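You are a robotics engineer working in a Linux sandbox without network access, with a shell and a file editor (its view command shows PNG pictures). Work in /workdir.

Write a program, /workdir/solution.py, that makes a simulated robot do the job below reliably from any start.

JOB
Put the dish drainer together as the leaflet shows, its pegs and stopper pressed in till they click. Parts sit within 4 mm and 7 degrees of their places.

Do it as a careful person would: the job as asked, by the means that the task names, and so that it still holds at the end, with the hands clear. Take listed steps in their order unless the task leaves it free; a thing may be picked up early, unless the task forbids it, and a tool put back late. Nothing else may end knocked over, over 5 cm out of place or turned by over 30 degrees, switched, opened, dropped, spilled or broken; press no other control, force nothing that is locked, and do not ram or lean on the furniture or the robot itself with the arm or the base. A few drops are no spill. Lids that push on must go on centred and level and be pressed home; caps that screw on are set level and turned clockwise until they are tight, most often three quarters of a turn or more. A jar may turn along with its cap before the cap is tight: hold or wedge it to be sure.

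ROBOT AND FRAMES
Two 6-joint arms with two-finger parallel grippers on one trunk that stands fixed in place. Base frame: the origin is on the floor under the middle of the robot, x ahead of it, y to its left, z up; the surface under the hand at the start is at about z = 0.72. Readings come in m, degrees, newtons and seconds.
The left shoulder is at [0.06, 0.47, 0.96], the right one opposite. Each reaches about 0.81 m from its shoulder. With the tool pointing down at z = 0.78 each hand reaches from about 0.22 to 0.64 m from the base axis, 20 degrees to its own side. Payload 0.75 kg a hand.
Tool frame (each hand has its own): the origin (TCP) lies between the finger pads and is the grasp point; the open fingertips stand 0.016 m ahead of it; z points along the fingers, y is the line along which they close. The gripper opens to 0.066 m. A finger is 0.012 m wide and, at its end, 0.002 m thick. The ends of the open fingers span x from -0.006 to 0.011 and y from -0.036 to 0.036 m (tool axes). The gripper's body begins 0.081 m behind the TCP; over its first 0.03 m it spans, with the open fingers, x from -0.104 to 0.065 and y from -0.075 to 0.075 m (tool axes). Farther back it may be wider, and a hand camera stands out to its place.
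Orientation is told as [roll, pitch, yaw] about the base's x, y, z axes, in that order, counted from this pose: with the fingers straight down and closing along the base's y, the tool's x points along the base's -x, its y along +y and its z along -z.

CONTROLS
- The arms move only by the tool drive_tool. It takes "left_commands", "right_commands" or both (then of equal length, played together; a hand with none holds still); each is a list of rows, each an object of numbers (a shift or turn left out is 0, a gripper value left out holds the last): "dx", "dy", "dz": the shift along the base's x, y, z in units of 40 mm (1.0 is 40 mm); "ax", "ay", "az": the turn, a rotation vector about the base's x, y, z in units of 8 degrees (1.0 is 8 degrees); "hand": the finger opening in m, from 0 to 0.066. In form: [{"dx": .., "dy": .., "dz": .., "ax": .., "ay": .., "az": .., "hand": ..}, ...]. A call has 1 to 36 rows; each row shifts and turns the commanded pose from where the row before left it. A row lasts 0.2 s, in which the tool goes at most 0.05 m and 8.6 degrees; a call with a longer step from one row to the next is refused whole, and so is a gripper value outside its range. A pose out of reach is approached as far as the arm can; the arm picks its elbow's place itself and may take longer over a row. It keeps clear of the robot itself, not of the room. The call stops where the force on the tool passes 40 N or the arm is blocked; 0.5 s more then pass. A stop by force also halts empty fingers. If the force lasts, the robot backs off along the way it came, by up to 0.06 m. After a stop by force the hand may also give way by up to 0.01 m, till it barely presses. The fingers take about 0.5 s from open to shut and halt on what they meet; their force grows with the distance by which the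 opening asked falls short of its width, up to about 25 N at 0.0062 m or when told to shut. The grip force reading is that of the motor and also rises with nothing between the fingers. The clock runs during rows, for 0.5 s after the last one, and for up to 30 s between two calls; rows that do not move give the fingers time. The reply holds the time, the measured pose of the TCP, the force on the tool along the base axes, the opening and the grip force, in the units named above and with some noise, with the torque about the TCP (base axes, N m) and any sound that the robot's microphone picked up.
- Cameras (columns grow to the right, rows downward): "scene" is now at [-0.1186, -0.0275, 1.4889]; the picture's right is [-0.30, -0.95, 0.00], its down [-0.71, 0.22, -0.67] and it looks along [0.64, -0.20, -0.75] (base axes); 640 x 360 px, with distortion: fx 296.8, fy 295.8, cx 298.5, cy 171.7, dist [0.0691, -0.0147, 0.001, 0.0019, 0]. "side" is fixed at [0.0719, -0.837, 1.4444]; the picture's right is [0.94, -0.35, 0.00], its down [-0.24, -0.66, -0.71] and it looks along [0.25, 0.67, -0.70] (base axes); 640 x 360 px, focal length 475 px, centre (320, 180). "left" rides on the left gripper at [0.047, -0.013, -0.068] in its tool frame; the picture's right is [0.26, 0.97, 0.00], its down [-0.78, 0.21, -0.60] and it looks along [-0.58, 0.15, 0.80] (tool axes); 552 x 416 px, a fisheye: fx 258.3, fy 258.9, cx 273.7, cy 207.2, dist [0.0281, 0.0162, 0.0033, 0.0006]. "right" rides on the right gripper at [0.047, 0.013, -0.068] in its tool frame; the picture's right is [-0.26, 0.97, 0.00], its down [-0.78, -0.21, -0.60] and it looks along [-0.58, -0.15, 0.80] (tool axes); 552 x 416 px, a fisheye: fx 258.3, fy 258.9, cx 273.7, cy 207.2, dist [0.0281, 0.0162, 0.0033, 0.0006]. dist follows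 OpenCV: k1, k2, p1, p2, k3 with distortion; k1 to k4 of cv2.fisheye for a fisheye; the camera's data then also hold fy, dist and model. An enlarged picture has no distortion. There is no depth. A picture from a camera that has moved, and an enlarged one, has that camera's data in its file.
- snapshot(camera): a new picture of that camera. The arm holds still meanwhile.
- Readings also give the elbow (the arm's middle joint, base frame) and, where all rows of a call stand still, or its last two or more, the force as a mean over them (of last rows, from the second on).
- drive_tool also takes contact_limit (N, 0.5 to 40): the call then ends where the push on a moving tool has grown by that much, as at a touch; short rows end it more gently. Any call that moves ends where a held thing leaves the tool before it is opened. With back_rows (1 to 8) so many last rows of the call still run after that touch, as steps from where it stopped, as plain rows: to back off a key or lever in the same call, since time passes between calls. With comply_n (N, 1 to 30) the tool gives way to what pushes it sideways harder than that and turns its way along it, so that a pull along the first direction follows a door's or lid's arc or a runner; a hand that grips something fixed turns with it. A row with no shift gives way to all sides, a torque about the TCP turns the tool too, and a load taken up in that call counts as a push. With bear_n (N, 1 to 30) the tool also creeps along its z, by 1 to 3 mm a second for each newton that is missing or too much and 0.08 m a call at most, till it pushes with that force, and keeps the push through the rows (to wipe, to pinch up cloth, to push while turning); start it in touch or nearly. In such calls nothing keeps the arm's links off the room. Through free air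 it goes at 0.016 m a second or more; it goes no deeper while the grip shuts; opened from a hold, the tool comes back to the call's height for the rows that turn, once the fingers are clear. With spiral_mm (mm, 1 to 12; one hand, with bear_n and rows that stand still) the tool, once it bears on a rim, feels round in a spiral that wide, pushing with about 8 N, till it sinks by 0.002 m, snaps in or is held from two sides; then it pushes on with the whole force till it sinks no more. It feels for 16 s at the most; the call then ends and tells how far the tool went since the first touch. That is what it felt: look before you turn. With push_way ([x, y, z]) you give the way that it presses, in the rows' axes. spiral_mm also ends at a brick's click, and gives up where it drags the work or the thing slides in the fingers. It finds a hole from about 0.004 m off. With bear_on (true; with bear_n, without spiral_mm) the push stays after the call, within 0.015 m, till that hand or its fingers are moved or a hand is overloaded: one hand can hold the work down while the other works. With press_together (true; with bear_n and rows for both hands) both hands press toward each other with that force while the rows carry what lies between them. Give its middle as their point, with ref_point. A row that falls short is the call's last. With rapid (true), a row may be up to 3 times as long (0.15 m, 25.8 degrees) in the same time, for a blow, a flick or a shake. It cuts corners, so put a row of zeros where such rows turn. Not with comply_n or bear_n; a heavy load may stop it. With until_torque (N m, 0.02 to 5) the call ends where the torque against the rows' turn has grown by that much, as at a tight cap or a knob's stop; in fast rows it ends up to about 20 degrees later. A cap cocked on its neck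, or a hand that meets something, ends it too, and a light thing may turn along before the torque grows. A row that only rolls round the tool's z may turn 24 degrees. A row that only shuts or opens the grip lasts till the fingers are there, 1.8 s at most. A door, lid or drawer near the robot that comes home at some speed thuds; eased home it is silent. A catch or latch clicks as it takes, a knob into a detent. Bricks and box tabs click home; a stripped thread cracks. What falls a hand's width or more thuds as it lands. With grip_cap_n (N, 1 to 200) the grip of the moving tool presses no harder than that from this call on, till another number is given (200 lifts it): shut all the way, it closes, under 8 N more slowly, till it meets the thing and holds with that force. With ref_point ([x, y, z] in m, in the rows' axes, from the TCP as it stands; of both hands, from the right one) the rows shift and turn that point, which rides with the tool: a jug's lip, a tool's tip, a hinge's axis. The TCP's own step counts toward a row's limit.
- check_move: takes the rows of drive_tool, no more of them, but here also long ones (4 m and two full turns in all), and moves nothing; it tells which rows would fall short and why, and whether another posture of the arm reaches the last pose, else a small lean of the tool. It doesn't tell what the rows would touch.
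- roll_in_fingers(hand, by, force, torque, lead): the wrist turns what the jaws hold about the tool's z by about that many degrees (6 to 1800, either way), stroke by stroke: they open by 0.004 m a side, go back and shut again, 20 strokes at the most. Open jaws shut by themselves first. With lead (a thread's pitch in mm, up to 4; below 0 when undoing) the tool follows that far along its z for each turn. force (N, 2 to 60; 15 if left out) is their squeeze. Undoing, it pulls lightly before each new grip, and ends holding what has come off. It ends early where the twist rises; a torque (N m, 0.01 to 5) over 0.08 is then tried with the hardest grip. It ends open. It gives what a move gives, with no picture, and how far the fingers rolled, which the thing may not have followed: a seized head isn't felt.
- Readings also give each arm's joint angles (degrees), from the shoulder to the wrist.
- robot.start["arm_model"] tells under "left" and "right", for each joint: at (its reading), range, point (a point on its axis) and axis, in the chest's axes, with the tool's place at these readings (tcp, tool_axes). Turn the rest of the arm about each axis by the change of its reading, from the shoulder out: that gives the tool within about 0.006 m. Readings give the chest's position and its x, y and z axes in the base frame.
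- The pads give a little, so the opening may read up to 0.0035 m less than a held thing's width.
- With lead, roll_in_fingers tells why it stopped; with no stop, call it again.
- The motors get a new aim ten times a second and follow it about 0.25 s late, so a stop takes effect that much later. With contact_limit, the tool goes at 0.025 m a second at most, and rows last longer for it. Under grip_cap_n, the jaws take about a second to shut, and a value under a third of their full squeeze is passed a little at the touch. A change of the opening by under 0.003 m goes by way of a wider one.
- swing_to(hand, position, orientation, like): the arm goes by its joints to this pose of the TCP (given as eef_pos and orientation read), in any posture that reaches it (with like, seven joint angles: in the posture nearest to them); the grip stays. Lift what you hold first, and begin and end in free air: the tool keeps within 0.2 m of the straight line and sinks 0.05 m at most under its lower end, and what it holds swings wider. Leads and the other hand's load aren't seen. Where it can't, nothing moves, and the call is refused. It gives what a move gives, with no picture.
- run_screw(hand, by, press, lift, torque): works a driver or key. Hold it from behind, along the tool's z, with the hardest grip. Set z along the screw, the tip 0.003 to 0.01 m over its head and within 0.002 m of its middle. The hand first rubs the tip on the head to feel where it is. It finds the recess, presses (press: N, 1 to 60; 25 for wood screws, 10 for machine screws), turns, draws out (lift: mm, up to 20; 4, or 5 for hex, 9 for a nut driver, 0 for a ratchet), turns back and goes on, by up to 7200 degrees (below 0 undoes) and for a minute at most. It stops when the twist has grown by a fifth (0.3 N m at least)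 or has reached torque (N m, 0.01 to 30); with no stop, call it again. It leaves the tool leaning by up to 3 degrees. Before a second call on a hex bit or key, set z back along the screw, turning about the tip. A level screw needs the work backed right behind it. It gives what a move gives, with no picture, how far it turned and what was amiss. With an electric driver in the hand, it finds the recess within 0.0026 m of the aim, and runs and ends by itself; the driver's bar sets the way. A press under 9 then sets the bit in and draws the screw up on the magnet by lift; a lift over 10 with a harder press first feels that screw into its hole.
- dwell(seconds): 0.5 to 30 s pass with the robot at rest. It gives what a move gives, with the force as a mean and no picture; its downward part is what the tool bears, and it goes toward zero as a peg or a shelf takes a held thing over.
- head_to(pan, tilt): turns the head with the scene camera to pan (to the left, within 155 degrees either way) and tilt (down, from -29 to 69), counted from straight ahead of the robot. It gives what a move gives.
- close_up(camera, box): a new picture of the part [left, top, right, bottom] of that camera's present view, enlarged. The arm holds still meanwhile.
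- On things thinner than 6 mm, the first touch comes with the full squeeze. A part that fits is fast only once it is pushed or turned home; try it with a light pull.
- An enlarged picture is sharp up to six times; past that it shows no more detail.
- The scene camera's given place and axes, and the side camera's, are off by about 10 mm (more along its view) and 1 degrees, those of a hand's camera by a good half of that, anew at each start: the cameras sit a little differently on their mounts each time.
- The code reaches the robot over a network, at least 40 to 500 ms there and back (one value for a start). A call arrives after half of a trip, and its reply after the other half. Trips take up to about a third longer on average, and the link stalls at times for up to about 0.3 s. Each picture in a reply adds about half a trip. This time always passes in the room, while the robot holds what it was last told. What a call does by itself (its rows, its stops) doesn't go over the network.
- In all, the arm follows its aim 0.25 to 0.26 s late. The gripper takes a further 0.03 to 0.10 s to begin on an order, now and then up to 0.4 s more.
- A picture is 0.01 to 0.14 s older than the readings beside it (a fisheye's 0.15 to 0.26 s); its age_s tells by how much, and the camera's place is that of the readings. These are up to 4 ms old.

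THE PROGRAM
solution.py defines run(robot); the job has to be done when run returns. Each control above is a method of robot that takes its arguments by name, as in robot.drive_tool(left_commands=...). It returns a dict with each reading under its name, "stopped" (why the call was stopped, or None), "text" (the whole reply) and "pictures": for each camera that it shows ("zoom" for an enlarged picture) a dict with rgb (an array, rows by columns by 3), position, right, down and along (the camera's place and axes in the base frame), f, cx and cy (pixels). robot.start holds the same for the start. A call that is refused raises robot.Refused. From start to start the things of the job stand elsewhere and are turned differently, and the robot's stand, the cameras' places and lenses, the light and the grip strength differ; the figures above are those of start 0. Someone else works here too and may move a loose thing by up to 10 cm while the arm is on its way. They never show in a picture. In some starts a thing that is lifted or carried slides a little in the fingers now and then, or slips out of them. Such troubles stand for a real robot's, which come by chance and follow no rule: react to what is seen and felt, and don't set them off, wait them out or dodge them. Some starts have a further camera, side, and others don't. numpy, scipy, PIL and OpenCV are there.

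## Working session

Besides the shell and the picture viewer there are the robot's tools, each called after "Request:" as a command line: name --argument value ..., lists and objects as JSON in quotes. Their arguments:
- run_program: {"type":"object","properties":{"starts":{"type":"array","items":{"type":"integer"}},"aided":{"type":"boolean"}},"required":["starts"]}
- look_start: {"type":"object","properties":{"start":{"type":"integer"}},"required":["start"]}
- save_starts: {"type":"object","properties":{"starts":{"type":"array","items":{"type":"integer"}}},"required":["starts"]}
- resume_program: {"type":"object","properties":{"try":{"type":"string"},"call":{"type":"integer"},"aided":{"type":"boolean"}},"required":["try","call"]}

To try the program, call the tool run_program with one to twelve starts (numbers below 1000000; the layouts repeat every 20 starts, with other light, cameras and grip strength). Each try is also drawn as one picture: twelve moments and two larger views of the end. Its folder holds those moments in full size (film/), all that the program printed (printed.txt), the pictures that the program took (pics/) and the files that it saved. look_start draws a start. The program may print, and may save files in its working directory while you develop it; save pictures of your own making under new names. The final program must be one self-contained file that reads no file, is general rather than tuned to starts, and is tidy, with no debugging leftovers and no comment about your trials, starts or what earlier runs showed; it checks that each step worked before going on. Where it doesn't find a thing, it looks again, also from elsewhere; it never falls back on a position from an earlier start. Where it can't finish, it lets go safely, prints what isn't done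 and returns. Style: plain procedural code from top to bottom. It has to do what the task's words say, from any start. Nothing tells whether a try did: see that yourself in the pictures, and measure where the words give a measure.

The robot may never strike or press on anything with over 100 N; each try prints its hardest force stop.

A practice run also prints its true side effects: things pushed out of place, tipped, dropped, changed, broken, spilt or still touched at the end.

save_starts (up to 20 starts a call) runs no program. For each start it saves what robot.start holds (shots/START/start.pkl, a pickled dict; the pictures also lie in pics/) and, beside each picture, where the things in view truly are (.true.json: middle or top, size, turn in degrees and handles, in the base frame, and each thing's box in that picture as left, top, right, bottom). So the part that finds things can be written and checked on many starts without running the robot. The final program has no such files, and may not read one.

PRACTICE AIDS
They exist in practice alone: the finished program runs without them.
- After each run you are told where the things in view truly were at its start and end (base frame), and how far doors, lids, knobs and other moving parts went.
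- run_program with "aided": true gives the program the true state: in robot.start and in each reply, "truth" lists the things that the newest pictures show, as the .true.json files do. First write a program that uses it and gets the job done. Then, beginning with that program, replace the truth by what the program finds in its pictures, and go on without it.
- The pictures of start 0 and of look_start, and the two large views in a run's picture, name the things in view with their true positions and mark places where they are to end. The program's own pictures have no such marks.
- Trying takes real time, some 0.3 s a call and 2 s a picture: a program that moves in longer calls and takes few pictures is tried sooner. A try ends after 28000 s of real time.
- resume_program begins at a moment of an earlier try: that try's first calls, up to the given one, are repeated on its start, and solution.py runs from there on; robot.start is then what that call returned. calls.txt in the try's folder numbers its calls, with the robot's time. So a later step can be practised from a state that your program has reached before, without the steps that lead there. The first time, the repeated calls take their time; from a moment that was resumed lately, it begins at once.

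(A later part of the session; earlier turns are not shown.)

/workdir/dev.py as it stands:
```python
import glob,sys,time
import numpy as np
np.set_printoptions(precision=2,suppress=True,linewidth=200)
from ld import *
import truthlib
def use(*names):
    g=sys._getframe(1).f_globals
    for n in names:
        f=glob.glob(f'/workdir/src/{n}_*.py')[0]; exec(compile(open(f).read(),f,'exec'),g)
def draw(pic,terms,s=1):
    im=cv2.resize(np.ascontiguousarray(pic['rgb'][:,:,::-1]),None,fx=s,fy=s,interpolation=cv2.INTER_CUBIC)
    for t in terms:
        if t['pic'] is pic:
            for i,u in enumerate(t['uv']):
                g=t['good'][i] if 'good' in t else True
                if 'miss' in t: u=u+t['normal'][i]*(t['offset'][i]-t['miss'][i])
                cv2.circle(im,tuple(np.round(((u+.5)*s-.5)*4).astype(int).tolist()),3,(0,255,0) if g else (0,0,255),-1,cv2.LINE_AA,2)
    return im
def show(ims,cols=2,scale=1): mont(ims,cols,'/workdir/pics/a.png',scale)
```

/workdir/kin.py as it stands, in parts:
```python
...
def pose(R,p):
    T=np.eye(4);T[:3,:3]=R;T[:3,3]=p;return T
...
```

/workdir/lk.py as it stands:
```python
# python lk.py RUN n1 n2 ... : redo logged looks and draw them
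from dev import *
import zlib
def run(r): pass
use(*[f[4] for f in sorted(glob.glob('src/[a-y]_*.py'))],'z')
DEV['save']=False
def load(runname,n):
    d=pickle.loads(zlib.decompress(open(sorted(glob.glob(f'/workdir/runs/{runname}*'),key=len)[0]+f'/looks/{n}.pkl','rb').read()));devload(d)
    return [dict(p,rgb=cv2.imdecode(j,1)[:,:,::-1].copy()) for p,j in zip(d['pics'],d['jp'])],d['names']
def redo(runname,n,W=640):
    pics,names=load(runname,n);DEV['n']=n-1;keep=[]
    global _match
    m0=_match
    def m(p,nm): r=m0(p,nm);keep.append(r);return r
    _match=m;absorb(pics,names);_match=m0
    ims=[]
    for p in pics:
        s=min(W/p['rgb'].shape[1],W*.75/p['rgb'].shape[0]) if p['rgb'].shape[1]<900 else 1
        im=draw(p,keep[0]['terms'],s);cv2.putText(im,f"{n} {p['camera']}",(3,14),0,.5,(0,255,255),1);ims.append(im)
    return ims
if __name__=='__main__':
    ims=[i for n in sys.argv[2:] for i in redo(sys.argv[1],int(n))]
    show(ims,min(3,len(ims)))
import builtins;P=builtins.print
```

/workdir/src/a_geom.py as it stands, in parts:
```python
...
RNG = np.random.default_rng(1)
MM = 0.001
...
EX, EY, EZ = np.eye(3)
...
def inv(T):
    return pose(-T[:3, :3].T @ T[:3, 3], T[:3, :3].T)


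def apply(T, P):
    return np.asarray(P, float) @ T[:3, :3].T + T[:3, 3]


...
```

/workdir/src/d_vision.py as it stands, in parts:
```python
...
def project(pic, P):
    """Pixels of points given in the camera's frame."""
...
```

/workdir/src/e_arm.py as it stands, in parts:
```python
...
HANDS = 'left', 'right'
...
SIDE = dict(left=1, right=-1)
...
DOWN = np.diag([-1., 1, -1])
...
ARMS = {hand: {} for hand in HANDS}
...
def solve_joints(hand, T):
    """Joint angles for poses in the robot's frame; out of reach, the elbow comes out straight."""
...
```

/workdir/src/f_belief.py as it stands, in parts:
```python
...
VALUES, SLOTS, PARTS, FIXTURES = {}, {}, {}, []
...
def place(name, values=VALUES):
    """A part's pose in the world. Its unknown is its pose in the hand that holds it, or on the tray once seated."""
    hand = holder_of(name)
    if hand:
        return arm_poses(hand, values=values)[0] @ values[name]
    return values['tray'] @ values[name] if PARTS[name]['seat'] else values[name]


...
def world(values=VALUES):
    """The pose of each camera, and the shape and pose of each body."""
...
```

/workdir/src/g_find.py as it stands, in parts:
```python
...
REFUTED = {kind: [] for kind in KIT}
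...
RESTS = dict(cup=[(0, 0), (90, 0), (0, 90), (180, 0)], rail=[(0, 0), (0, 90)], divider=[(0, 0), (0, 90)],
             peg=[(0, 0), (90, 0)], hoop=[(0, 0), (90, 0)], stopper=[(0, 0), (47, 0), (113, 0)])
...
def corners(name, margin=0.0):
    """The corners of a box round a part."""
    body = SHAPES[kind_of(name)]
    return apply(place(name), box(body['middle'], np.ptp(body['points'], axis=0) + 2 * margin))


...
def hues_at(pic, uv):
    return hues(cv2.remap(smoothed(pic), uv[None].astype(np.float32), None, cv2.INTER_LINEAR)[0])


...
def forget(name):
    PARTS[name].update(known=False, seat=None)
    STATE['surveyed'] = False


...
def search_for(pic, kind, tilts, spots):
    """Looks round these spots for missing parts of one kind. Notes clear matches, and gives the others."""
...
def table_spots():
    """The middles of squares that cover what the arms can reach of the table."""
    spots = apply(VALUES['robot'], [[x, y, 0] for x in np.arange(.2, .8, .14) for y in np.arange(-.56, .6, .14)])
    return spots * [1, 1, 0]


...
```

```bash
cd /workdir && sed -n '150,178p;225,256p;612,665p' runs/031_start712/calls.txt | awk '{printf "%s:%s:%s  ", $1,$2,substr($4,1,5)} END {print ""}'; grep -n "L15[23]\|L151\|L150" runs/032_start712/out.txt | cut -c1-150; grep -n "cup1" runs/032_start712/out.txt | cut -c1-100 | head -30
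```

```text
150:250.7:drive  151:250.8:snaps  152:260.0:drive  153:260.7:swing  154:263.4:drive  155:264.6:drive  156:267.4:drive  157:268.8:drive  158:271.5:drive  159:276.7:drive  160:277.5:swing  161:277.6:close  162:277.8:close  163:277.9:close  164:278.0:close  165:278.1:close  166:278.2:close  167:278.3:close  168:278.4:close  169:278.5:close  170:278.6:close  171:278.7:close  172:278.8:close  173:278.9:close  174:300.0:drive  175:300.8:swing  176:300.8:snaps  177:300.9:close  178:303.8:drive  225:386.0:close  226:386.1:close  227:388.3:drive  228:391.3:drive  229:391.4:snaps  230:391.5:close  231:391.6:close  232:392.5:close  233:399.9:drive  234:400.7:swing  235:406.4:drive  236:407.2:swing  237:407.3:close  238:407.4:close  239:407.5:close  240:407.6:close  241:407.7:close  242:407.8:close  243:407.9:close  244:408.0:close  245:408.1:close  246:408.2:close  247:408.3:close  248:408.4:close  249:422.6:drive  250:423.4:swing  251:423.4:close  252:423.6:close  253:426.5:drive  254:426.6:snaps  255:429.9:drive  256:430.0:snaps  612:1068.4:drive  613:1069.8:drive  614:1072.8:drive  615:1072.8:close  616:1074.2:drive  617:1076.9:drive  618:1078.1:drive  619:1080.9:drive  620:1088.4:drive  621:1089.2:swing  622:1095.6:drive  623:1096.3:swing  624:1096.5:close  625:1096.5:close  626:1096.6:close  627:1096.8:close  628:1096.8:close  629:1096.9:close  630:1097.0:close  631:1097.1:close  632:1097.4:close  633:1097.5:close  634:1097.6:close  635:1097.7:close  636:1105.5:drive  637:1108.2:drive  638:1109.4:drive  639:1112.2:drive  640:1112.3:close  641:1112.5:close  642:1112.5:close  643:1112.7:close  644:1112.8:close  645:1112.8:close  646:1113.0:close  647:1113.1:close  648:1113.2:close  649:1113.3:close  650:1113.4:close  651:1113.5:close  652:1130.4:drive  653:1131.2:swing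  654:1131.3:close  655:1131.4:close  656:1133.7:drive  657:1133.8:close  658:1137.2:drive  659:1137.3:close  660:1139.3:drive  661:1142.1:drive  662:1142.2:close  663:1147.4:drive  664:1148.2:swing  665:1153.2:drive  
442:[593 1058s] L150 r:tray=16/31 r:peg1=86/118 s:tray=291/350 s:rail2=152/175 s:peg1=37/73 l:tray=146/219 l:rail2=37/46 l:peg1=108/111 odd 0.8 l0.1mm
447:[599 1072s] L151 r:tray=11/31 r:peg1=90/118 s:tray=288/350 s:rail2=154/175 s:peg1=29/68 l:tray=137/216 l:rail2=37/46 l:peg1=110/114 odd 1.8 l0.1mm
452:[605 1085s] L152 r:tray=13/31 r:peg1=90/118 s:tray=290/350 s:rail2=152/176 s:peg1=43/72 l:tray=147/218 l:rail2=36/46 l:peg1=112/113 odd 1.1 l0.1mm
466:[617 1112s] L153  odd 0.0  cup 1:HIDDEN 0.1s
19:[38 75s] L14 s:cup1=242/350 odd 0.3   0.2s
46:[71 133s] L24 s:cup1=191/264 odd 0.4   0.1s
110:[160 278s] L47 s:cup1=231/304 odd 0.5   0.1s
137:[199 342s] L57 s:cup1=116/126 odd 0.3   0.1s
164:[237 406s] L66 s:cup1=130/180 odd 0.2   0.2s
191:[272 461s] L75 s:cup1=132/181 odd 0.3   0.1s
218:[306 511s] L84 s:cup1=132/183 odd 0.3   0.1s
245:[340 564s] L93 s:cup1=135/184 odd 0.3   0.1s
272:[374 614s] L102 s:cup1=135/184 odd 0.4   0.1s
344:[465 793s] L124 s:cup1=126/183 odd 1.2   0.1s
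385:[518 904s] L136 s:cup1=65/123 odd 0.2   0.1s
387:[522 910s] L137 r:cup1=224/290 r:peg1=62/127 s:cup1=239/350 s:peg1=120/126 odd 1.4 r1.9mm/0.62  
468:[621 1122s] L154 r:cup1=254/350 s:cup1=133/207 odd 1.9 r1.7mm/0.72  0.3s
469:[623 1124s] L155 r:cup1=237/350 odd 1.1 r0.5mm/0.07  0.2s
471:[625 1128s] L156 r:cup1=213/332 odd 2.1 r0.9mm/0.10  0.2s
473:[627 1132s] L157 r:cup1=215/339 odd 1.4 r0.6mm/0.24  0.2s
475:[630 1136s] L158 r:cup1=174/258 odd 0.5 r0.3mm/0.08  0.2s
479:[635 1143s] L159 r:tray=167/260 r:cup1=136/258 s:tray=278/350 s:rail2=121/130 s:cup1=211/297 l:t
483:[639 1149s] L160 r:tray=153/249 r:cup1=131/259 s:tray=213/336 s:rail2=123/131 s:cup1=207/297 l:t
490:[648 1168s] L161 r:tray=118/194 r:cup1=122/179 s:tray=207/340 s:rail2=123/131 s:cup1=157/238 l:t
493:[653 1174s] L162 r:tray=112/252 r:rail2=14/28 r:cup1=223/270 s:tray=217/338 s:rail2=122/130 s:cu
506:[670 1203s] L167 r:tray=116/213 r:cup1=21/25 r:divider1=42/52 s:tray=87/147 s:cup1=174/221 s:div
510:[674 1207s] L168 r:tray=106/204 r:cup1=8/8 r:divider1=51/52 s:tray=86/148 s:cup1=162/219 s:divid
515:[680 1220s] L169 r:tray=107/205 r:cup1=6/6 r:divider1=50/52 s:tray=84/148 s:cup1=176/224 s:divid
520:[686 1233s] L170 r:tray=113/205 r:cup1=9/9 r:divider1=50/52 s:tray=84/148 s:cup1=167/220 s:divid
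525:[692 1245s] L171 r:tray=112/203 r:cup1=11/11 r:divider1=48/52 s:tray=84/148 s:cup1=171/219 s:div
530:[698 1258s] L172 r:tray=108/204 r:cup1=6/6 r:divider1=51/52 s:tray=84/148 s:cup1=172/219 s:divid
538:[710 1291s] L173 r:tray=104/214 r:cup1=22/24 r:divider1=50/52 s:tray=70/148 s:cup1=173/219 s:div
542:[714 1296s] L174 r:tray=106/204 r:cup1=4/4 r:divider1=49/52 s:tray=72/148 s:cup1=164/219 s:divid
547:[720 1308s] L175 r:tray=102/209 r:cup1=9/9 r:divider1=48/52 s:tray=72/148 s:cup1=170/220 s:divid
```

```bash
cd /workdir && python - <<'EOF'
import cv2,numpy as np
im=cv2.imread('runs/031_start712/film.png');im2=cv2.imread('runs/032_start712/film.png')
def fr(im,k): 
    r,c=divmod(k,4);return cv2.resize(im[r*200+10+35:r*200+10+85,c*320+140:c*320+220],None,fx=4,fy=4,interpolation=cv2.INTER_CUBIC)
cv2.imwrite('/tmp/a.png',np.vstack([np.hstack([fr(im,k) for k in ks]) for ks in((1,2,4,5),(6,7,8,9))]+[np.hstack([fr(im2,k) for k in (1,4,6,7)])]))
EOF
```

```text
(no output)
```

View /tmp/a.png

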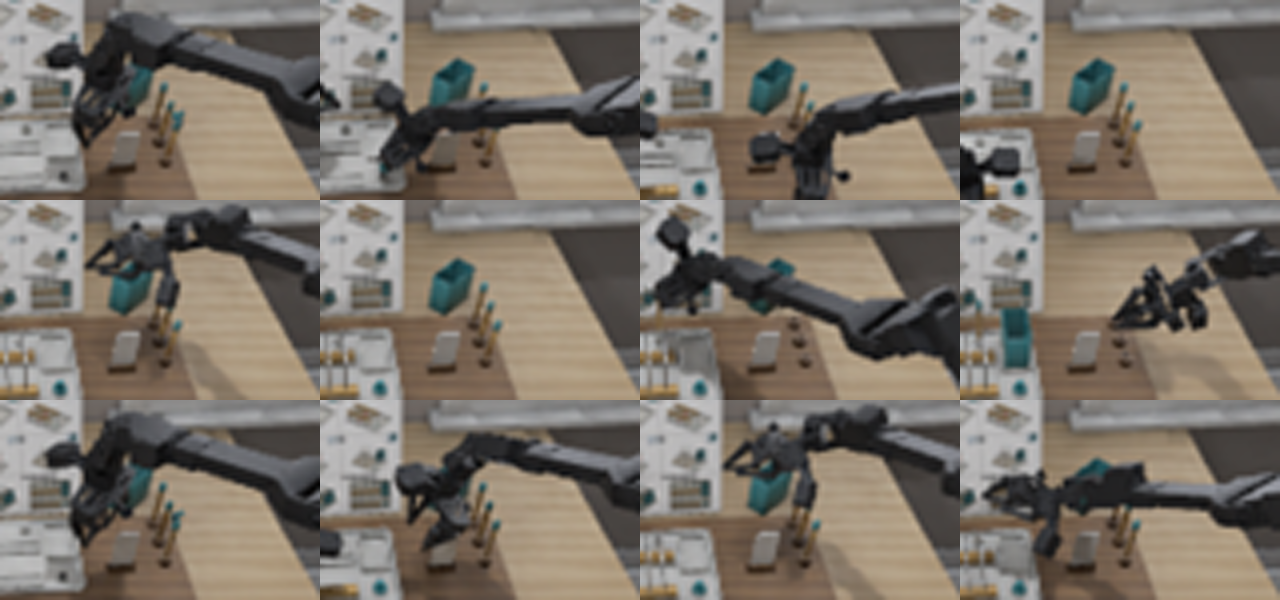

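```bash
cd /workdir && cat > t8.py <<'EOF'
from lk import *
import lk
G=vars(lk)
for r in sys.argv[1:]:
    pics,_=load(r,'s1');load(r,14)
    for v in REFUTED.values(): v.clear()
    for h in HANDS: ARMS[h]['q']=solve_joints(h, pose([.33, .6 * SIDE[h], 1.05], DOWN))
    n='cup 1';T0=VALUES[n].copy();forget(n)
    note=G['note_part'];G['note_part']=lambda *a:None
    rows=search_for(pics[0],'cup',RESTS['cup'],table_spots());G['note_part']=note
    best={}
    for rank,k,T in rows:
        key='up' if T[2,2]>.8 else 'down' if T[2,2]<-.8 else 'end' if abs(T[2,0])>.8 else 'side'
        if key=='end': key+='+' if T[:3,2]@T0[:3,0]>0 else '-'
        best[key]=max(best.get(key,0),round(rank,2))
    P(r,(T0[:3,3]/MM).round(),{k:float(v) for k,v in sorted(best.items())},flush=True)
EOF
ls -d runs/026_* runs/032_* | xargs -n1 basename | xargs -P2 -n7 python t8.py; grep -n "def cup_shape\|cup" src/c_models.py
```

```text
026_start410 [ -14. -416.   -1.] {'down': 0.95, 'end+': 0.72, 'end-': 0.94, 'side': 0.52, 'up': 0.93}
026_start400 [  -7. -424.   -1.] {'down': 0.81, 'end+': 0.69, 'end-': 0.79, 'side': 0.49, 'up': 0.86}
026_start412 [ 184. -304.   -9.] {'down': 0.78, 'end+': 0.69, 'end-': 0.74, 'side': 0.52, 'up': 0.79}
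026_start401 [  33. -259.    1.] {'down': 0.97, 'end+': 0.92, 'end-': 0.86, 'side': 0.7, 'up': 0.94}
026_start416 [ -16. -431.   -7.] {'down': 0.95, 'end+': 0.96, 'end-': 0.82, 'side': 0.64, 'up': 0.91}
026_start402 [-117. -333.    1.] {'down': 0.96, 'end+': 0.78, 'end-': 0.85, 'side': 0.5, 'up': 0.94}
026_start418 [ -98. -432.   -1.] {'down': 0.91, 'end+': 0.89, 'end-': 0.88, 'side': 0.71, 'up': 0.85}
026_start403 [  94. -435.   -1.] {'down': 0.81, 'end+': 0.64, 'end-': 0.79, 'side': 0.48, 'up': 0.69}
026_start419 [ 163. -372.   -9.] {'down': 0.93, 'end+': 0.88, 'end-': 0.91, 'side': 0.85, 'up': 0.9}
026_start407 [-106. -373.    0.] {'down': 0.77, 'end+': 0.62, 'end-': 0.71, 'side': 0.52, 'up': 0.8}
032_start704 [-123. -421.   -2.] {'down': 0.83, 'end+': 0.66, 'end-': 0.81, 'side': 0.49, 'up': 0.9}
026_start408 [-145. -339.   -0.] {'down': 0.99, 'end+': 0.94, 'end-': 0.81, 'side': 0.55, 'up': 0.96}
032_start712 [ 185. -304.   -9.] {'down': 0.88, 'end+': 0.74, 'end-': 0.83, 'side': 0.54, 'up': 0.82}
026_start409 [  61. -235.    0.] {'down': 0.97, 'end+': 0.91, 'end-': 0.79, 'side': 0.51, 'up': 0.89}
63:def cup_shape():
95:              cup=cup_shape(), divider=divider_shape())
```

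```bash
cd /workdir && cat src/d_vision.py
```

```text
# ---------------------------------------------------------------- fitting shapes to pictures

def camera_pose(pic):
    u, _, v = np.linalg.svd(np.array([pic['right'], pic['down'], pic['along']], float).T)
    return pose(pic['position'], u @ v)


def project(pic, P):
    """Pixels of points given in the camera's frame."""
    x, y, z = P[..., 0], P[..., 1], P[..., 2]
    if pic.get('model') == 'fisheye':
        k = pic['dist']
        r = np.hypot(x, y) + 1e-12
        t = np.arctan2(r, z)
        s = t * (1 + t ** 2 * (k[0] + t ** 2 * (k[1] + t ** 2 * (k[2] + t ** 2 * k[3])))) / r
        a, b = x * s, y * s
    else:
        z = np.maximum(z, 1e-3)
        a, b = x / z, y / z
        if pic.get('dist') is not None:
            k1, k2, p1, p2, k3 = pic['dist']
            r = np.minimum(a * a + b * b, 3.0)
            s = 1 + r * (k1 + r * (k2 + r * k3))
            a, b = (a * s + 2 * p1 * a * b + p2 * (r + 2 * a * a),
                    b * s + p1 * (r + 2 * b * b) + 2 * p2 * a * b)
    return np.stack([pic['f'] * a + pic['cx'] - .5, pic.get('fy', pic['f']) * b + pic['cy'] - .5], -1)


def in_picture(pic, uv, margin=4):
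    height, width = pic['rgb'].shape[:2]
    inside = ((uv > margin) & (uv < np.array([width, height]) - 1 - margin)).all(-1)
    if pic.get('model') == 'fisheye':
        inside &= np.linalg.norm(uv - [pic['cx'], pic['cy']], axis=-1) < 1.08 * pic['f']
    return inside


def hues(rgb):
    """Brightness, and how teal and how yellow, along the last axis."""
    r, g, b = rgb[..., 0], rgb[..., 1], rgb[..., 2]
    total = r + g + b + 25
    return total, (g + b - 2 * r) / total, (r + g - 2 * b) / total


def smoothed(pic):
    if 'smooth' not in pic:
        pic['smooth'] = cv2.GaussianBlur(np.asarray(pic['rgb'], np.float32), (0, 0), .7)
    return pic['smooth']


def thinned(rows, most):
    return rows[np.linspace(0, len(rows) - 1, min(len(rows), most)).astype(int)]


def is_mark(rows):
    return (rows[:, 6:9] == rows[:, 9:12]).all(1)


def visible_samples(pic, camera, things, k, most):
    """The edge samples of things[k] that this picture should show."""
    body, T = things[k]
    rows = body['edges']
    eye = apply(inv(T), camera[:3, 3])
    view = unit(eye - rows[:, :3])
    a, b = (rows[:, 6:9] * view).sum(1), (rows[:, 9:12] * view).sum(1)
    keep = np.where(is_mark(rows), a > .15, a * b < 0) & (abs((rows[:, 3:6] * view).sum(1)) < .997)
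    rows = rows[keep & ((rows[:, 15] != STEP) | ((rows[:, 12:15] * view).sum(1) < .25))]
    rows[rows[:, 15] == STEP, 15] = LIGHT
    rows = thinned(rows[in_picture(pic, project(pic, apply(inv(camera) @ T, rows[:, :3])))], 2 * most)
    reach = np.where(is_mark(rows) | (rows[:, 15] == CREASE), .999, 1e3)
    rows = rows[~blocked(body, eye, rows[:, :3], reach, -.25 * MM)]
    rows[rows[:, 15] == CREASE, 15] = PLAIN
    sight = apply(T, body['middle']) - camera[:3, 3]
    for j, (other, U) in enumerate(things):
        offset = apply(U, other['middle']) - camera[:3, 3]
        nearest = sight * np.clip(offset @ sight / (sight @ sight), 0, 1)
        if j != k and len(rows) and np.linalg.norm(offset - nearest) < other['radius'] + body['radius']:
            to_other = inv(U) @ T
            rows = rows[~blocked(other, apply(to_other, eye), apply(to_other, rows[:, :3]), .995, other['slack'])]
    return thinned(rows, most)


def view_motions(scene, n, wanted):
    """For each camera and wanted thing: the derivatives of the thing's pose in the camera's frame."""
    def views(x):
        cameras, things = scene(x)
        return {(i, k): inv(camera) @ things[k][1] for i, camera in enumerate(cameras) for k in wanted}

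    now, moved = views(np.zeros(n)), [views(1e-3 * e) for e in np.eye(n)]
    return {key: np.array([(m[key] - now[key])[:3] for m in moved]) / 1e-3 for key in now}


def edge_terms(pics, cameras, things, motions, most):
    """For each picture and wanted thing: pixels, normals and the pixels' derivatives."""
    terms = []
    for (i, k), motion in motions.items():
        pic, view = pics[i], inv(cameras[i]) @ things[k][1]
        rows = visible_samples(pic, cameras[i], things, k, most)
        if len(rows) < 3:
            continue
        points = apply(view, rows[:, :3])
        uv = project(pic, points)
        speeds = rows[:, :3] @ motion[:, :, :3].transpose(0, 2, 1) + motion[:, None, :, 3]
        moved = project(pic, points + 1e-3 * speeds)
        tangent, side = (project(pic, apply(view, rows[:, :3] + 1e-4 * rows[:, c:c + 3])) - uv for c in (3, 12))
        normal = unit(tangent)[:, ::-1] * [1, -1]
        normal *= np.where((normal * side).sum(1) < 0, -1, 1)[:, None]
        terms.append(dict(pic=pic, view=i, thing=k, rows=rows, uv=uv, normal=normal, kind=rows[:, 15].astype(int),
                          noise=np.hypot(.35, things[k][0]['blur'] * pic['f'] / np.linalg.norm(points, axis=1)),
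                          J=(moved - uv) / 1e-3, slope=((moved - uv) * normal).sum(2).T / 1e-3))
    return terms


def edge_offsets(term, radius):
    """For each sample, the way to the best edge along its normal, and that edge's strength."""
    uv, normal, kind = term['uv'], term['normal'], term['kind'][:, None]
    half = int(np.ceil(radius.max())) + 3
    d = np.arange(-half, half + 1)
    line = uv[:, None] + d[:, None] * normal[:, None]
    profile = 0
    for along in (-1.5, 0, 1.5):
        at = (line + along * (normal[:, ::-1] * [1, -1])[:, None]).astype(np.float32)
        profile = profile + cv2.remap(smoothed(term['pic']), at, None, cv2.INTER_LINEAR,
                                      borderMode=cv2.BORDER_REPLICATE) / 3
    total, teal, yellow = hues(profile)
    change = (profile[:, 3:-1] - profile[:, 1:-3]) / 2
    size = np.linalg.norm(change, axis=2) * 3 ** .5
    size = np.where(kind == LIGHT, np.maximum(change.sum(2), 0), size)
    teal, yellow = teal[:, 4:] - teal[:, :-4], yellow[:, 4:] - yellow[:, :-4]
    gate = np.select([kind == TEAL, kind == WOOD], [teal / .25, np.maximum(yellow / .06, .5)], 1)
    contrast = size / total[:, 2:-2]
    strength = (contrast / (contrast + .02) * np.clip(gate, 0, 1))[:, 1:-1]
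    before, here, after = size[:, :-2], size[:, 1:-1], size[:, 2:]
    offset = d[3:-3] + np.clip((before - after) / (2 * (before - 2 * here + after) - 1e-9), -.5, .5)
    merit = strength * np.exp(-(offset / radius[:, None]) ** 2) * ((here > before) & (here >= after))
    merit *= abs(offset) <= radius[:, None]
    best = np.arange(len(uv)), merit.argmax(1)
    return offset[best], np.where(merit[best] > 0, strength[best], 0)


def dark_dots(pic, shrink):
    """From 0 to a half: how much darker than all that lies round it a dot of a rail hole's size is."""
    brightness = hues(smoothed(pic))[0]
    radius = int(pic['f'] * 7 * MM / (1.0 if pic['camera'] == 'scene' else .35)) + 1
    ring = cv2.circle(np.zeros((2 * radius + 1,) * 2, np.uint8), (radius, radius), radius, 1)
    dots = np.clip(cv2.erode(brightness, ring) / brightness - 1.25, 0, .5)
    return cv2.dilate(dots, np.ones((shrink, shrink)))


def edge_layers(rgb, kind):
    """The one or two pictures in which an edge of this kind is a rise."""
    total, teal, yellow = hues(rgb)
    if kind in (LIGHT, PLAIN):
        return [np.log(total), yellow] if kind == PLAIN else [np.log(total)]
    return [teal * .4 if kind == TEAL else yellow if kind == WOOD else -yellow]


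def edges_by_heading(layer):
    """For each of twelve directions in turn: how strongly the layer rises that way, at half its size."""
    size, heading = cv2.cartToPolar(cv2.Sobel(layer, -1, 1, 0, scale=1 / 8), cv2.Sobel(layer, -1, 0, 1, scale=1 / 8))
    even = [(0, n % 2) for n in layer.shape]
    heading = np.pad((heading * 6 / np.pi + .5).astype(np.uint8) % 12, even)
    size = np.pad(np.maximum(size - .003, 0) / (size + .02), even)
    return (cv2.resize(size * (heading == k), None, fx=.5, fy=.5, interpolation=cv2.INTER_AREA) for k in range(12))


def edge_maps(pic, kind, shrink):
    """Edge strength of one kind for twelve directions of the normal, in a smaller picture."""
    key = 'maps', kind, shrink
    if key not in pic:
        small = smoothed(pic)
        if shrink > 2:
            small = cv2.resize(small, None, fx=2 / shrink, fy=2 / shrink, interpolation=cv2.INTER_AREA)
        if kind == SPOT:
            size = [(n + 1) // 2 for n in small.shape[1::-1]]
            maps = [cv2.resize(dark_dots(pic, shrink), size, interpolation=cv2.INTER_AREA)] * 12
        else:
            maps = [np.max(found, 0) for found in zip(*map(edges_by_heading, edge_layers(small, kind)))]
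        if kind == PLAIN:
            maps = [maps[k] + maps[k + 6] for k in range(6)] * 2
        blurred = (cv2.GaussianBlur(maps[k] + .4 * (maps[k - 1] + maps[k - 11]), (0, 0), .7) for k in range(12))
        pic[key] = np.array([(np.sqrt(np.minimum(strength, 1)) * 255).astype(np.uint8) for strength in blurred])
    return pic[key]


def map_scores(term, steps, shrink):
    """The summed edge strength at a term's samples after each of these steps of the unknowns."""
    direction = np.round(np.arctan2(term['normal'][:, 1], term['normal'][:, 0]) * 6 / np.pi).astype(int) % 12
    steps, score = np.c_[steps, np.ones(len(steps))].astype(np.float32), 0
    for kind in np.unique(term['kind']):
        maps, chosen = edge_maps(term['pic'], kind, shrink), term['kind'] == kind
        start = (term['uv'][chosen] + .5) / shrink - .5 + np.outer(direction[chosen], [0, maps.shape[1]])
        at = steps @ np.r_[term['J'][:, chosen] / shrink, [start]].reshape(steps.shape[1], -1).astype(np.float32)
        strength = cv2.remap(maps.reshape(-1, maps.shape[2]), at.reshape(len(steps), -1, 2), None, cv2.INTER_LINEAR)
        score = score + strength.sum(1) / 255
    return score


def rough_search(terms, x):
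    """A random search round x, from coarse to fine, for the best overall match of edges."""
    slope = np.concatenate([t['slope'] for t in terms])
    strengths, axes = np.linalg.eigh(slope.T @ slope / len(slope))
    pixels = np.sqrt(np.maximum(strengths, 1e-9))
    shrink = int(2 ** np.clip(np.round(np.log2(pixels.max() / 3)), 1, 4))
    crowd = RNG.normal(size=(1500, len(x))) * 1.1 * (pixels > .4 * shrink) @ axes.T
    crowd[0] = 0
    while True:
        for narrow in (1.0, .6, .4):
            score = sum(map_scores(t, crowd, shrink) for t in terms) / len(slope)
            best = crowd[np.argsort(.002 * ((x + crowd) ** 2).sum(1) - score)[:30]]
            step = np.minimum(narrow * shrink * .7 / pixels, .5 * narrow)
            crowd = np.r_[best, np.repeat(best, 10, 0) + RNG.normal(size=(300, len(x))) * step @ axes.T]
        if shrink <= 2:
            return x + best[0]
        shrink //= 2


def fit(pics, scene, root, wanted, rough=True, start=None):
    """Fits the unknowns of scene(x) -> (camera poses, things) to the pictures.

    root is the square root of their covariance beforehand. Gives x, its new root, and for each
    wanted thing how many of its samples lie on an edge and how many were looked at."""
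    z = np.zeros(root.shape[1]) if start is None else np.linalg.lstsq(root, start, rcond=None)[0]
    motions = view_motions(lambda step: scene(root @ (z + step)), len(z), wanted)
    terms = edge_terms(pics, *scene(root @ z), motions, 130) if rough else []
    if terms:
        z = rough_search(terms, z)
    information = np.eye(len(z))
    for radius in (6, 4, 2.5, 2):
        terms = edge_terms(pics, *scene(root @ z), motions, 350)
        if not terms:
            break
        for t in terms:
            t['offset'], t['strength'] = edge_offsets(t, radius * t['noise'] / .45)
        A, offset, strength, noise = (np.concatenate([t[key] for t in terms])
                                      for key in ('slope', 'offset', 'strength', 'noise'))
        step = np.zeros(len(z))
        for width in (2.0, 1.4, 1.0, .7):
            miss = (offset - A @ step) / noise
            weight = .15 * strength ** 2 / noise ** 2 / (1 + (miss / (width * radius)) ** 2) ** 2
            information = A.T @ (A * weight[:, None]) + np.eye(len(z))
            step = np.linalg.solve(information, A.T @ (weight * offset) - z)
        z = z + step
        for t in terms:
            t['miss'] = t['offset'] - t['slope'] @ step
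            t['good'] = (abs(t['miss']) < 2.2 * t['noise']) & (t['strength'] > .25)
    good, seen = (np.array([sum(count(t['good']) for t in terms if t['thing'] == k) for k in wanted])
                  for count in (np.count_nonzero, len))
    return dict(x=root @ z, z=z, root=root @ np.linalg.cholesky(np.linalg.inv(information)), odd=np.linalg.norm(z),
                good=good, seen=seen, share=good / np.maximum(seen, 1), terms=terms)


def weakest_way(terms):
    """That step of the unknowns, about a pixel long, which moves the least share of fitting samples; and this share."""
    slope, good, noise = (np.concatenate([t[key] for t in terms]) for key in ('slope', 'good', 'noise'))
    weighted, floor = slope / noise[:, None], 30 * np.eye(slope.shape[1])
    shares, ways = eigh(weighted[good].T @ weighted[good] + floor, weighted.T @ weighted + floor)
    return ways[:, 0] / (np.percentile(abs(slope @ ways[:, 0]), 95) + 1e-9), shares[0]


def worth(result):
    return result['good'].sum() - 4 * result['odd']


def slid_along(pics, scene, root, wanted, result):
    """Long edges also fit a body that has slid along them, so this tries the other places where the rest may fit."""
    for _ in range(3 if result['terms'] else 0):
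        way, share = weakest_way(result['terms'])
        if share > .35:
            break
        steps = np.outer(np.arange(-90, 91), way)
        score = sum(map_scores(t, steps, 2) for t in result['terms']) - 2 * np.linalg.norm(result['z'] + steps, axis=1)
        peaks = np.flatnonzero((score > np.roll(score, 1)) & (score >= np.roll(score, -1)))
        best = max((fit(pics, scene, root, wanted, False, root @ (result['z'] + steps[k]))
                    for k in peaks[np.argsort(-score[peaks])[:3]]), key=worth, default=result)
        if worth(best) < worth(result) + 15:
            break
        result = best
    return result


def mosaic(tiles):
    """One wide picture from enlarged pictures of the same camera."""
    f = tiles[0]['f']
    frames = np.array([(np.array([(0, 0), t['rgb'].shape[1::-1]]) - [t['cx'], t['cy']]) * f / t['f'] for t in tiles])
    low = frames[:, 0].min(0)
    width, height = (frames[:, 1].max(0) - low).astype(int)
    total, weights = np.zeros((height, width, 3), np.float32), np.full((height, width, 1), 1e-6, np.float32)
    for t, frame in zip(tiles, frames - low):
        (left, top), (right, bottom) = frame.astype(int)
        s, size, region = f / t['f'], (int(right - left), int(bottom - top)), np.s_[top:bottom, left:right]
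        M = np.c_[s * np.eye(2), frame[0] - [left, top] + (s - 1) / 2]
        rows, columns = (np.minimum(np.arange(n), np.arange(n)[::-1]) for n in t['rgb'].shape[:2])
        weight = cv2.warpAffine(np.minimum.outer(rows, columns).astype(np.float32), M, size)[..., None]
        total[region] += weight * cv2.warpAffine(np.ascontiguousarray(t['rgb']), M, size, flags=cv2.INTER_CUBIC,
                                                 borderMode=cv2.BORDER_REPLICATE)
        weights[region] += weight
    total /= weights
    return dict(tiles[0], rgb=total.astype(np.uint8), cx=-low[0], cy=-low[1])
```

```bash
cd /workdir && sed -n 55,110p src/c_models.py; cat > t9.py <<'EOF'
from lk import *
ims=[]
for r in sorted(os.path.basename(p) for p in glob.glob('runs/026_*')+glob.glob('runs/032_*')):
    pics,_=load(r,'s1');load(r,14);p=pics[0]
    uv=project(p,apply(inv(world()[0]['scene']),corners('cup 1',.01)));c=uv.mean(0).astype(int);s=int(np.ptp(uv,axis=0).max()/2)
    im=cv2.resize(cv2.getRectSubPix(p['rgb'],(2*s,2*s),tuple(map(float,c))),(256,256));cv2.putText(im,r[-3:],(3,14),0,.5,(255,255,0),1);ims.append(im[:,:,::-1])
ims+= [ims[0]*0]*(15-len(ims))
cv2.imwrite('/tmp/a.png',np.vstack([np.hstack(ims[i:i+5]) for i in (0,5,10)]))
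EOF
python t9.py
```

```text
def peg_shape():
    shaft = lathe([(5.8, 0), (5.8, 104.6)]) * MM
    cap = lathe([(6.95, 104.6), (6.95, 119), (5.6, 122.5), (3.2, 123.6)]) * MM
    return shape([shaft, cap], [outline(shaft, WOOD), outline(cap, TEAL)], blur=.15 * MM)


def cup_shape():
    rings = (95.8, 51.8, 5.3, 0), (99.2, 55.2, 7, 1.7), (100, 56, 7, 94.5), (99, 55, 6.5, 95)
    hull = np.vstack([rounded(*ring) for ring in rings]) * MM
    mouth = marks(rounded(94, 50, 4, 95) * MM, LIGHT, False)
    sides = walls((0, 0), *np.array([94, 50, 3, 95]) * MM)[0]
    return dict(shape([hull], [outline(hull, TEAL), mouth], blur=.2 * MM), cloud=shape(sides)['cloud'])


def divider_shape(kind=PLAIN):
    side = np.vstack([rounded(49, 224, 12, 0)[:12, :2], [[-24.5, 0], [24.5, 0]]])
    solid = np.vstack([np.c_[np.full(len(side), s), side] for s in (1.35, -1.35)]) * MM
    return shape([solid], [outline(solid, kind)])


def finger_shape(side):
    """In the tool frame of a shut hand."""
    tip = [[-3.4, 0, 16], [6.9, 0, 16], [-3.4, 2, 16], [6.4, 2, 16]]
    middle = [[-23.5, 5.57, -40], [17, 5.57, -40], [-16, 26, -40], [18, 26, -40]]
    back = [[x, y, -81] for x in (-30, 24) for y in (5.57, 34)]
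    solids = [np.array(s) * [1, side, 1] * MM for s in (tip + middle, middle + back)]
    edges = outline(solids[0], LIGHT, MM)
    edges[:, 12:15] *= -1
    return shape(solids, [edges[edges[:, 2] > -35 * MM]], 8 * MM, slack=1.2 * MM)


def palm_shape(side):
    solids = [box((0, 0, -96), (74, 150, 30)), box((49, 13 * side, -88), (44, 46, 44)),
              box((-62, 0, -138), (86, 50, 64)), box((0, 0, -165), (76, 84, 110))]
    return shape([s * MM for s in solids], step=20 * MM, slack=4 * MM)


SHAPES = dict(tray=tray_shape(), stopper=stopper_shape(TEAL), rail=rail_shape(), hoop=hoop_shape(), peg=peg_shape(),
              cup=cup_shape(), divider=divider_shape())
SOUGHT = dict({kind: [body] for kind, body in SHAPES.items()}, hoop=[hoop_shape(GREY), SHAPES['hoop']],
              divider=[divider_shape(GREY), SHAPES['divider']], rail=[rail_shape(SPOT), SHAPES['rail']])
DETAILED = dict(stopper=stopper_shape(TEAL, CREASE))
HOLDERS = dict(hoop=shape([box((x, 0, 10), (22, 62, 20)) * MM for x in (50, -50)]),
               peg=shape([lathe([(13.5, 0), (13.5, 20)], n=12) * MM]),
               divider=shape([box((0, 0, 10), (22, 62, 20)) * MM]))
BOARD = shape([box((-40, 0, -5), (330, 780, 10)) * MM], step=.1)
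LEAFLET = shape([box((4, 0, 155), (8, 426, 310)) * MM],
                [marks(rounded(303, 420, 0, 0)[:, ::-1] * MM + EZ * 154 * MM, GREY, True, 5 * MM, -EX)], 9 * MM, MM)
GROUND = shape([box((80, 0, -60), (720, 1500, 100)) * MM, BOARD['points']], step=.5)
TRAY_FLOOR = shape([box((0, 0, 0), (.22, .32, 2 * FLOOR))], step=.5)
FINGERS = {side: finger_shape(side) for side in (1, -1)}
PALMS = dict(left=palm_shape(-1), right=palm_shape(1))
PLATFORM = shape([box((145, 0, 825), (56, 1200, 24)) * MM], step=12 * MM, slack=4 * MM)
FOREARM = shape([box((0, 0, 150), (66, 70, 340)) * MM], step=30 * MM, slack=8 * MM)
```

View /tmp/a.png

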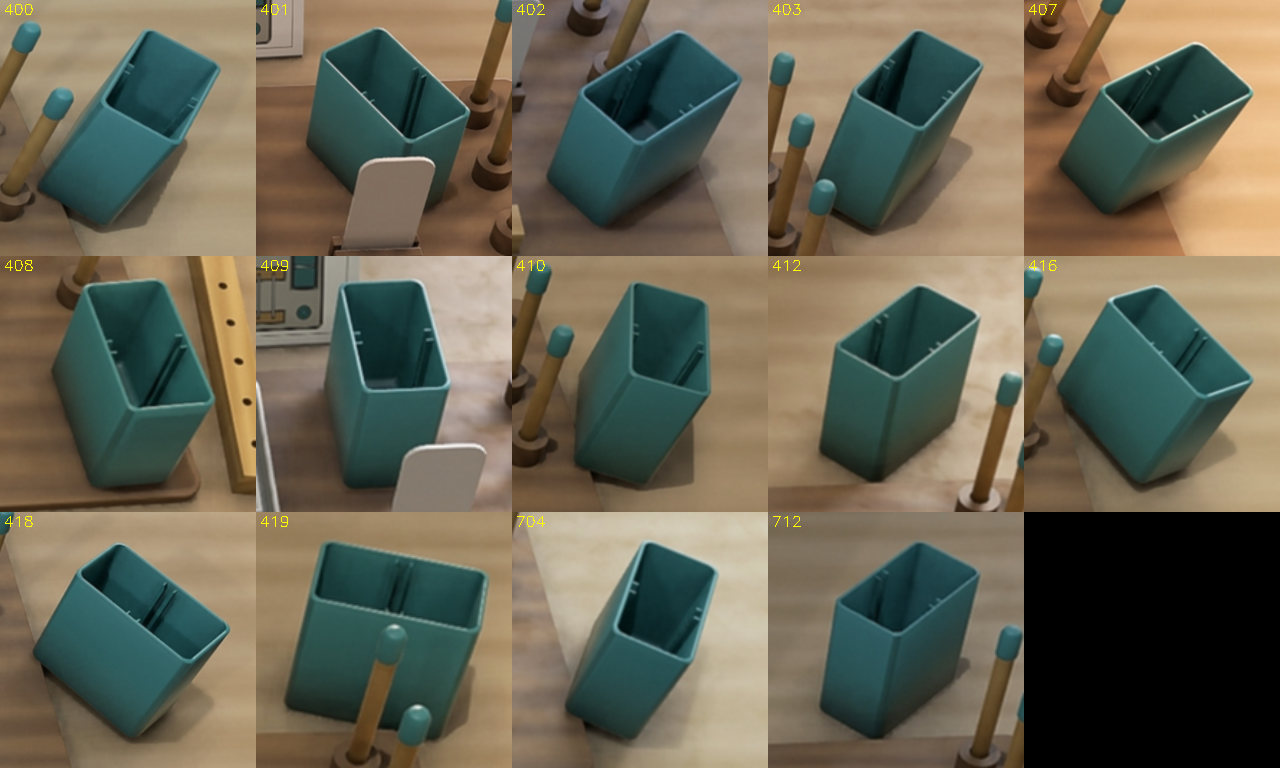

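```bash
cd /workdir && cat > t9.py <<'EOF'
from lk import *
for r in sorted(os.path.basename(p) for p in glob.glob('runs/026_*')+glob.glob('runs/032_*')):
    pics,_=load(r,'s1');load(r,14);p=pics[0];T=place('cup 1');cam=world()[0]['scene'];eye=apply(inv(T),cam[:3,3]);s=r[-3:]
    for nm,c,sz in ('mouth',[0,0,.095],[1,1,0]),('end',[.05*np.sign(eye[0]),0,.06],[0,1,1]),('side',[0,.028*np.sign(eye[1]),.06],[1,0,1]):
        pts=np.array(c)+RNG.uniform(-.018,.018,(200,3))*sz
        tot,teal,_=hues_at(p,project(p,apply(inv(cam)@T,pts)));tot=tot[teal>.08]
        d=abs(tot/np.median(tot)-1);s+=f' {nm} '+' '.join(f'{np.mean(d<t):.2f}' for t in(.06,.09,.12))+f' ratio {np.percentile(tot,5)/np.percentile(tot,95):.2f}'
    P(s)
EOF
python t9.py
```

```text
400 mouth 0.73 0.91 0.93 ratio 0.80 end 0.83 0.96 1.00 ratio 0.88 side 0.98 1.00 1.00 ratio 0.91
401 mouth 0.26 0.38 0.47 ratio 0.46 end 0.74 0.85 0.97 ratio 0.85 side 0.88 0.99 1.00 ratio 0.89
402 mouth 0.07 0.10 0.13 ratio 0.40 end 0.89 1.00 1.00 ratio 0.89 side 0.86 0.95 0.99 ratio 0.88
numpy/_core/fromnumeric.py:3860: RuntimeWarning: Mean of empty slice.
  return _methods._mean(a, axis=axis, dtype=dtype,
numpy/_core/_methods.py:144: RuntimeWarning: invalid value encountered in divide
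  ret = ret.dtype.type(ret / rcount)
numpy/_core/_methods.py:144: RuntimeWarning: invalid value encountered in scalar divide
  ret = ret.dtype.type(ret / rcount)
Traceback (most recent call last):
  File "/workdir/t9.py", line 7, in <module>
    d=abs(tot/np.median(tot)-1);s+=f' {nm} '+' '.join(f'{np.mean(d<t):.2f}' for t in(.06,.09,.12))+f' ratio {np.percentile(tot,5)/np.percentile(tot,95):.2f}'
                                                                                                             ~~~~~~~~~~~~~^^^^^^^
IndexError: index -1 is out of bounds for axis 0 with size 0
```

```bash
cd /workdir && cat > t9.py <<'EOF'
from lk import *
for r in sorted(os.path.basename(p) for p in glob.glob('runs/026_*')+glob.glob('runs/032_*')):
    pics,_=load(r,'s1');load(r,14);p=pics[0];T=place('cup 1');cam=world()[0]['scene'];eye=apply(inv(T),cam[:3,3]);s=r[-3:]
    a=np.linspace(0,2*np.pi,60,endpoint=False)
    for nm,c,u,v in ('mouth',[0,0,.095],EX,EY),('end',[.05*np.sign(eye[0]),0,.06],EY,EZ),('side',[0,.028*np.sign(eye[1]),.06],EX,EZ):
        pts=np.array(c)+.021*(np.outer(np.cos(a),u)+np.outer(np.sin(a),v))
        tot,teal,_=hues_at(p,project(p,apply(inv(cam)@T,pts)))
        d=abs(tot/np.median(tot)-1);s+=f' | {nm} '+' '.join(f'{np.mean(d<t):.2f}' for t in(.08,.12))+f' min/max {tot.min()/tot.max():.2f} smooth {np.mean(abs(np.diff(np.log(tot)))<.03):.2f}'
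    P(s)
EOF
python t9.py; grep -n "^def lathe" -A6 src/*.py
```

```text
400 | mouth 0.48 0.70 min/max 0.61 smooth 0.59 | end 0.73 0.95 min/max 0.80 smooth 0.98 | side 1.00 1.00 min/max 0.87 smooth 1.00
401 | mouth 0.27 0.40 min/max 0.30 smooth 0.51 | end 0.35 0.43 min/max 0.26 smooth 0.85 | side 0.77 1.00 min/max 0.83 smooth 0.95
402 | mouth 0.18 0.28 min/max 0.20 smooth 0.47 | end 0.87 1.00 min/max 0.83 smooth 1.00 | side 0.82 0.93 min/max 0.84 smooth 1.00
403 | mouth 0.42 0.52 min/max 0.18 smooth 0.51 | end 0.63 0.92 min/max 0.78 smooth 0.98 | side 0.33 0.80 min/max 0.77 smooth 0.97
407 | mouth 0.37 0.55 min/max 0.21 smooth 0.42 | end 0.82 0.98 min/max 0.82 smooth 1.00 | side 0.28 0.52 min/max 0.70 smooth 1.00
408 | mouth 0.35 0.43 min/max 0.29 smooth 0.37 | end 1.00 1.00 min/max 0.92 smooth 0.97 | side 0.90 1.00 min/max 0.83 smooth 1.00
409 | mouth 0.33 0.43 min/max 0.29 smooth 0.44 | end 0.78 1.00 min/max 0.82 smooth 0.95 | side 1.00 1.00 min/max 0.93 smooth 1.00
410 | mouth 0.50 0.62 min/max 0.51 smooth 0.51 | end 0.90 1.00 min/max 0.84 smooth 1.00 | side 1.00 1.00 min/max 0.87 smooth 1.00
412 | mouth 0.53 0.57 min/max 0.35 smooth 0.41 | end 0.85 1.00 min/max 0.83 smooth 1.00 | side 1.00 1.00 min/max 0.86 smooth 1.00
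416 | mouth 0.43 0.68 min/max 0.33 smooth 0.66 | end 0.52 0.67 min/max 0.66 smooth 0.83 | side 0.83 1.00 min/max 0.84 smooth 1.00
418 | mouth 0.37 0.53 min/max 0.16 smooth 0.63 | end 0.20 0.35 min/max 0.44 smooth 0.73 | side 1.00 1.00 min/max 0.85 smooth 1.00
419 | mouth 0.48 0.63 min/max 0.36 smooth 0.68 | end 0.85 1.00 min/max 0.84 smooth 0.86 | side 0.57 0.75 min/max 0.49 smooth 0.78
704 | mouth 0.30 0.35 min/max 0.30 smooth 0.42 | end 1.00 1.00 min/max 0.86 smooth 1.00 | side 0.92 1.00 min/max 0.85 smooth 1.00
712 | mouth 0.45 0.58 min/max 0.43 smooth 0.51 | end 0.88 1.00 min/max 0.84 smooth 1.00 | side 0.83 1.00 min/max 0.84 smooth 1.00
src/b_shape.py:24:def lathe(profile, centre=(0, 0), n=32):
src/b_shape.py-25-    return np.vstack([circle(r, z, centre, n) for r, z in profile])
src/b_shape.py-26-
src/b_shape.py-27-
src/b_shape.py-28-def rounded(sx, sy, r, z, centre=(0, 0), n=6):
src/b_shape.py-29-    """A rectangle with round corners, anticlockwise."""
src/b_shape.py-30-    points = []
```

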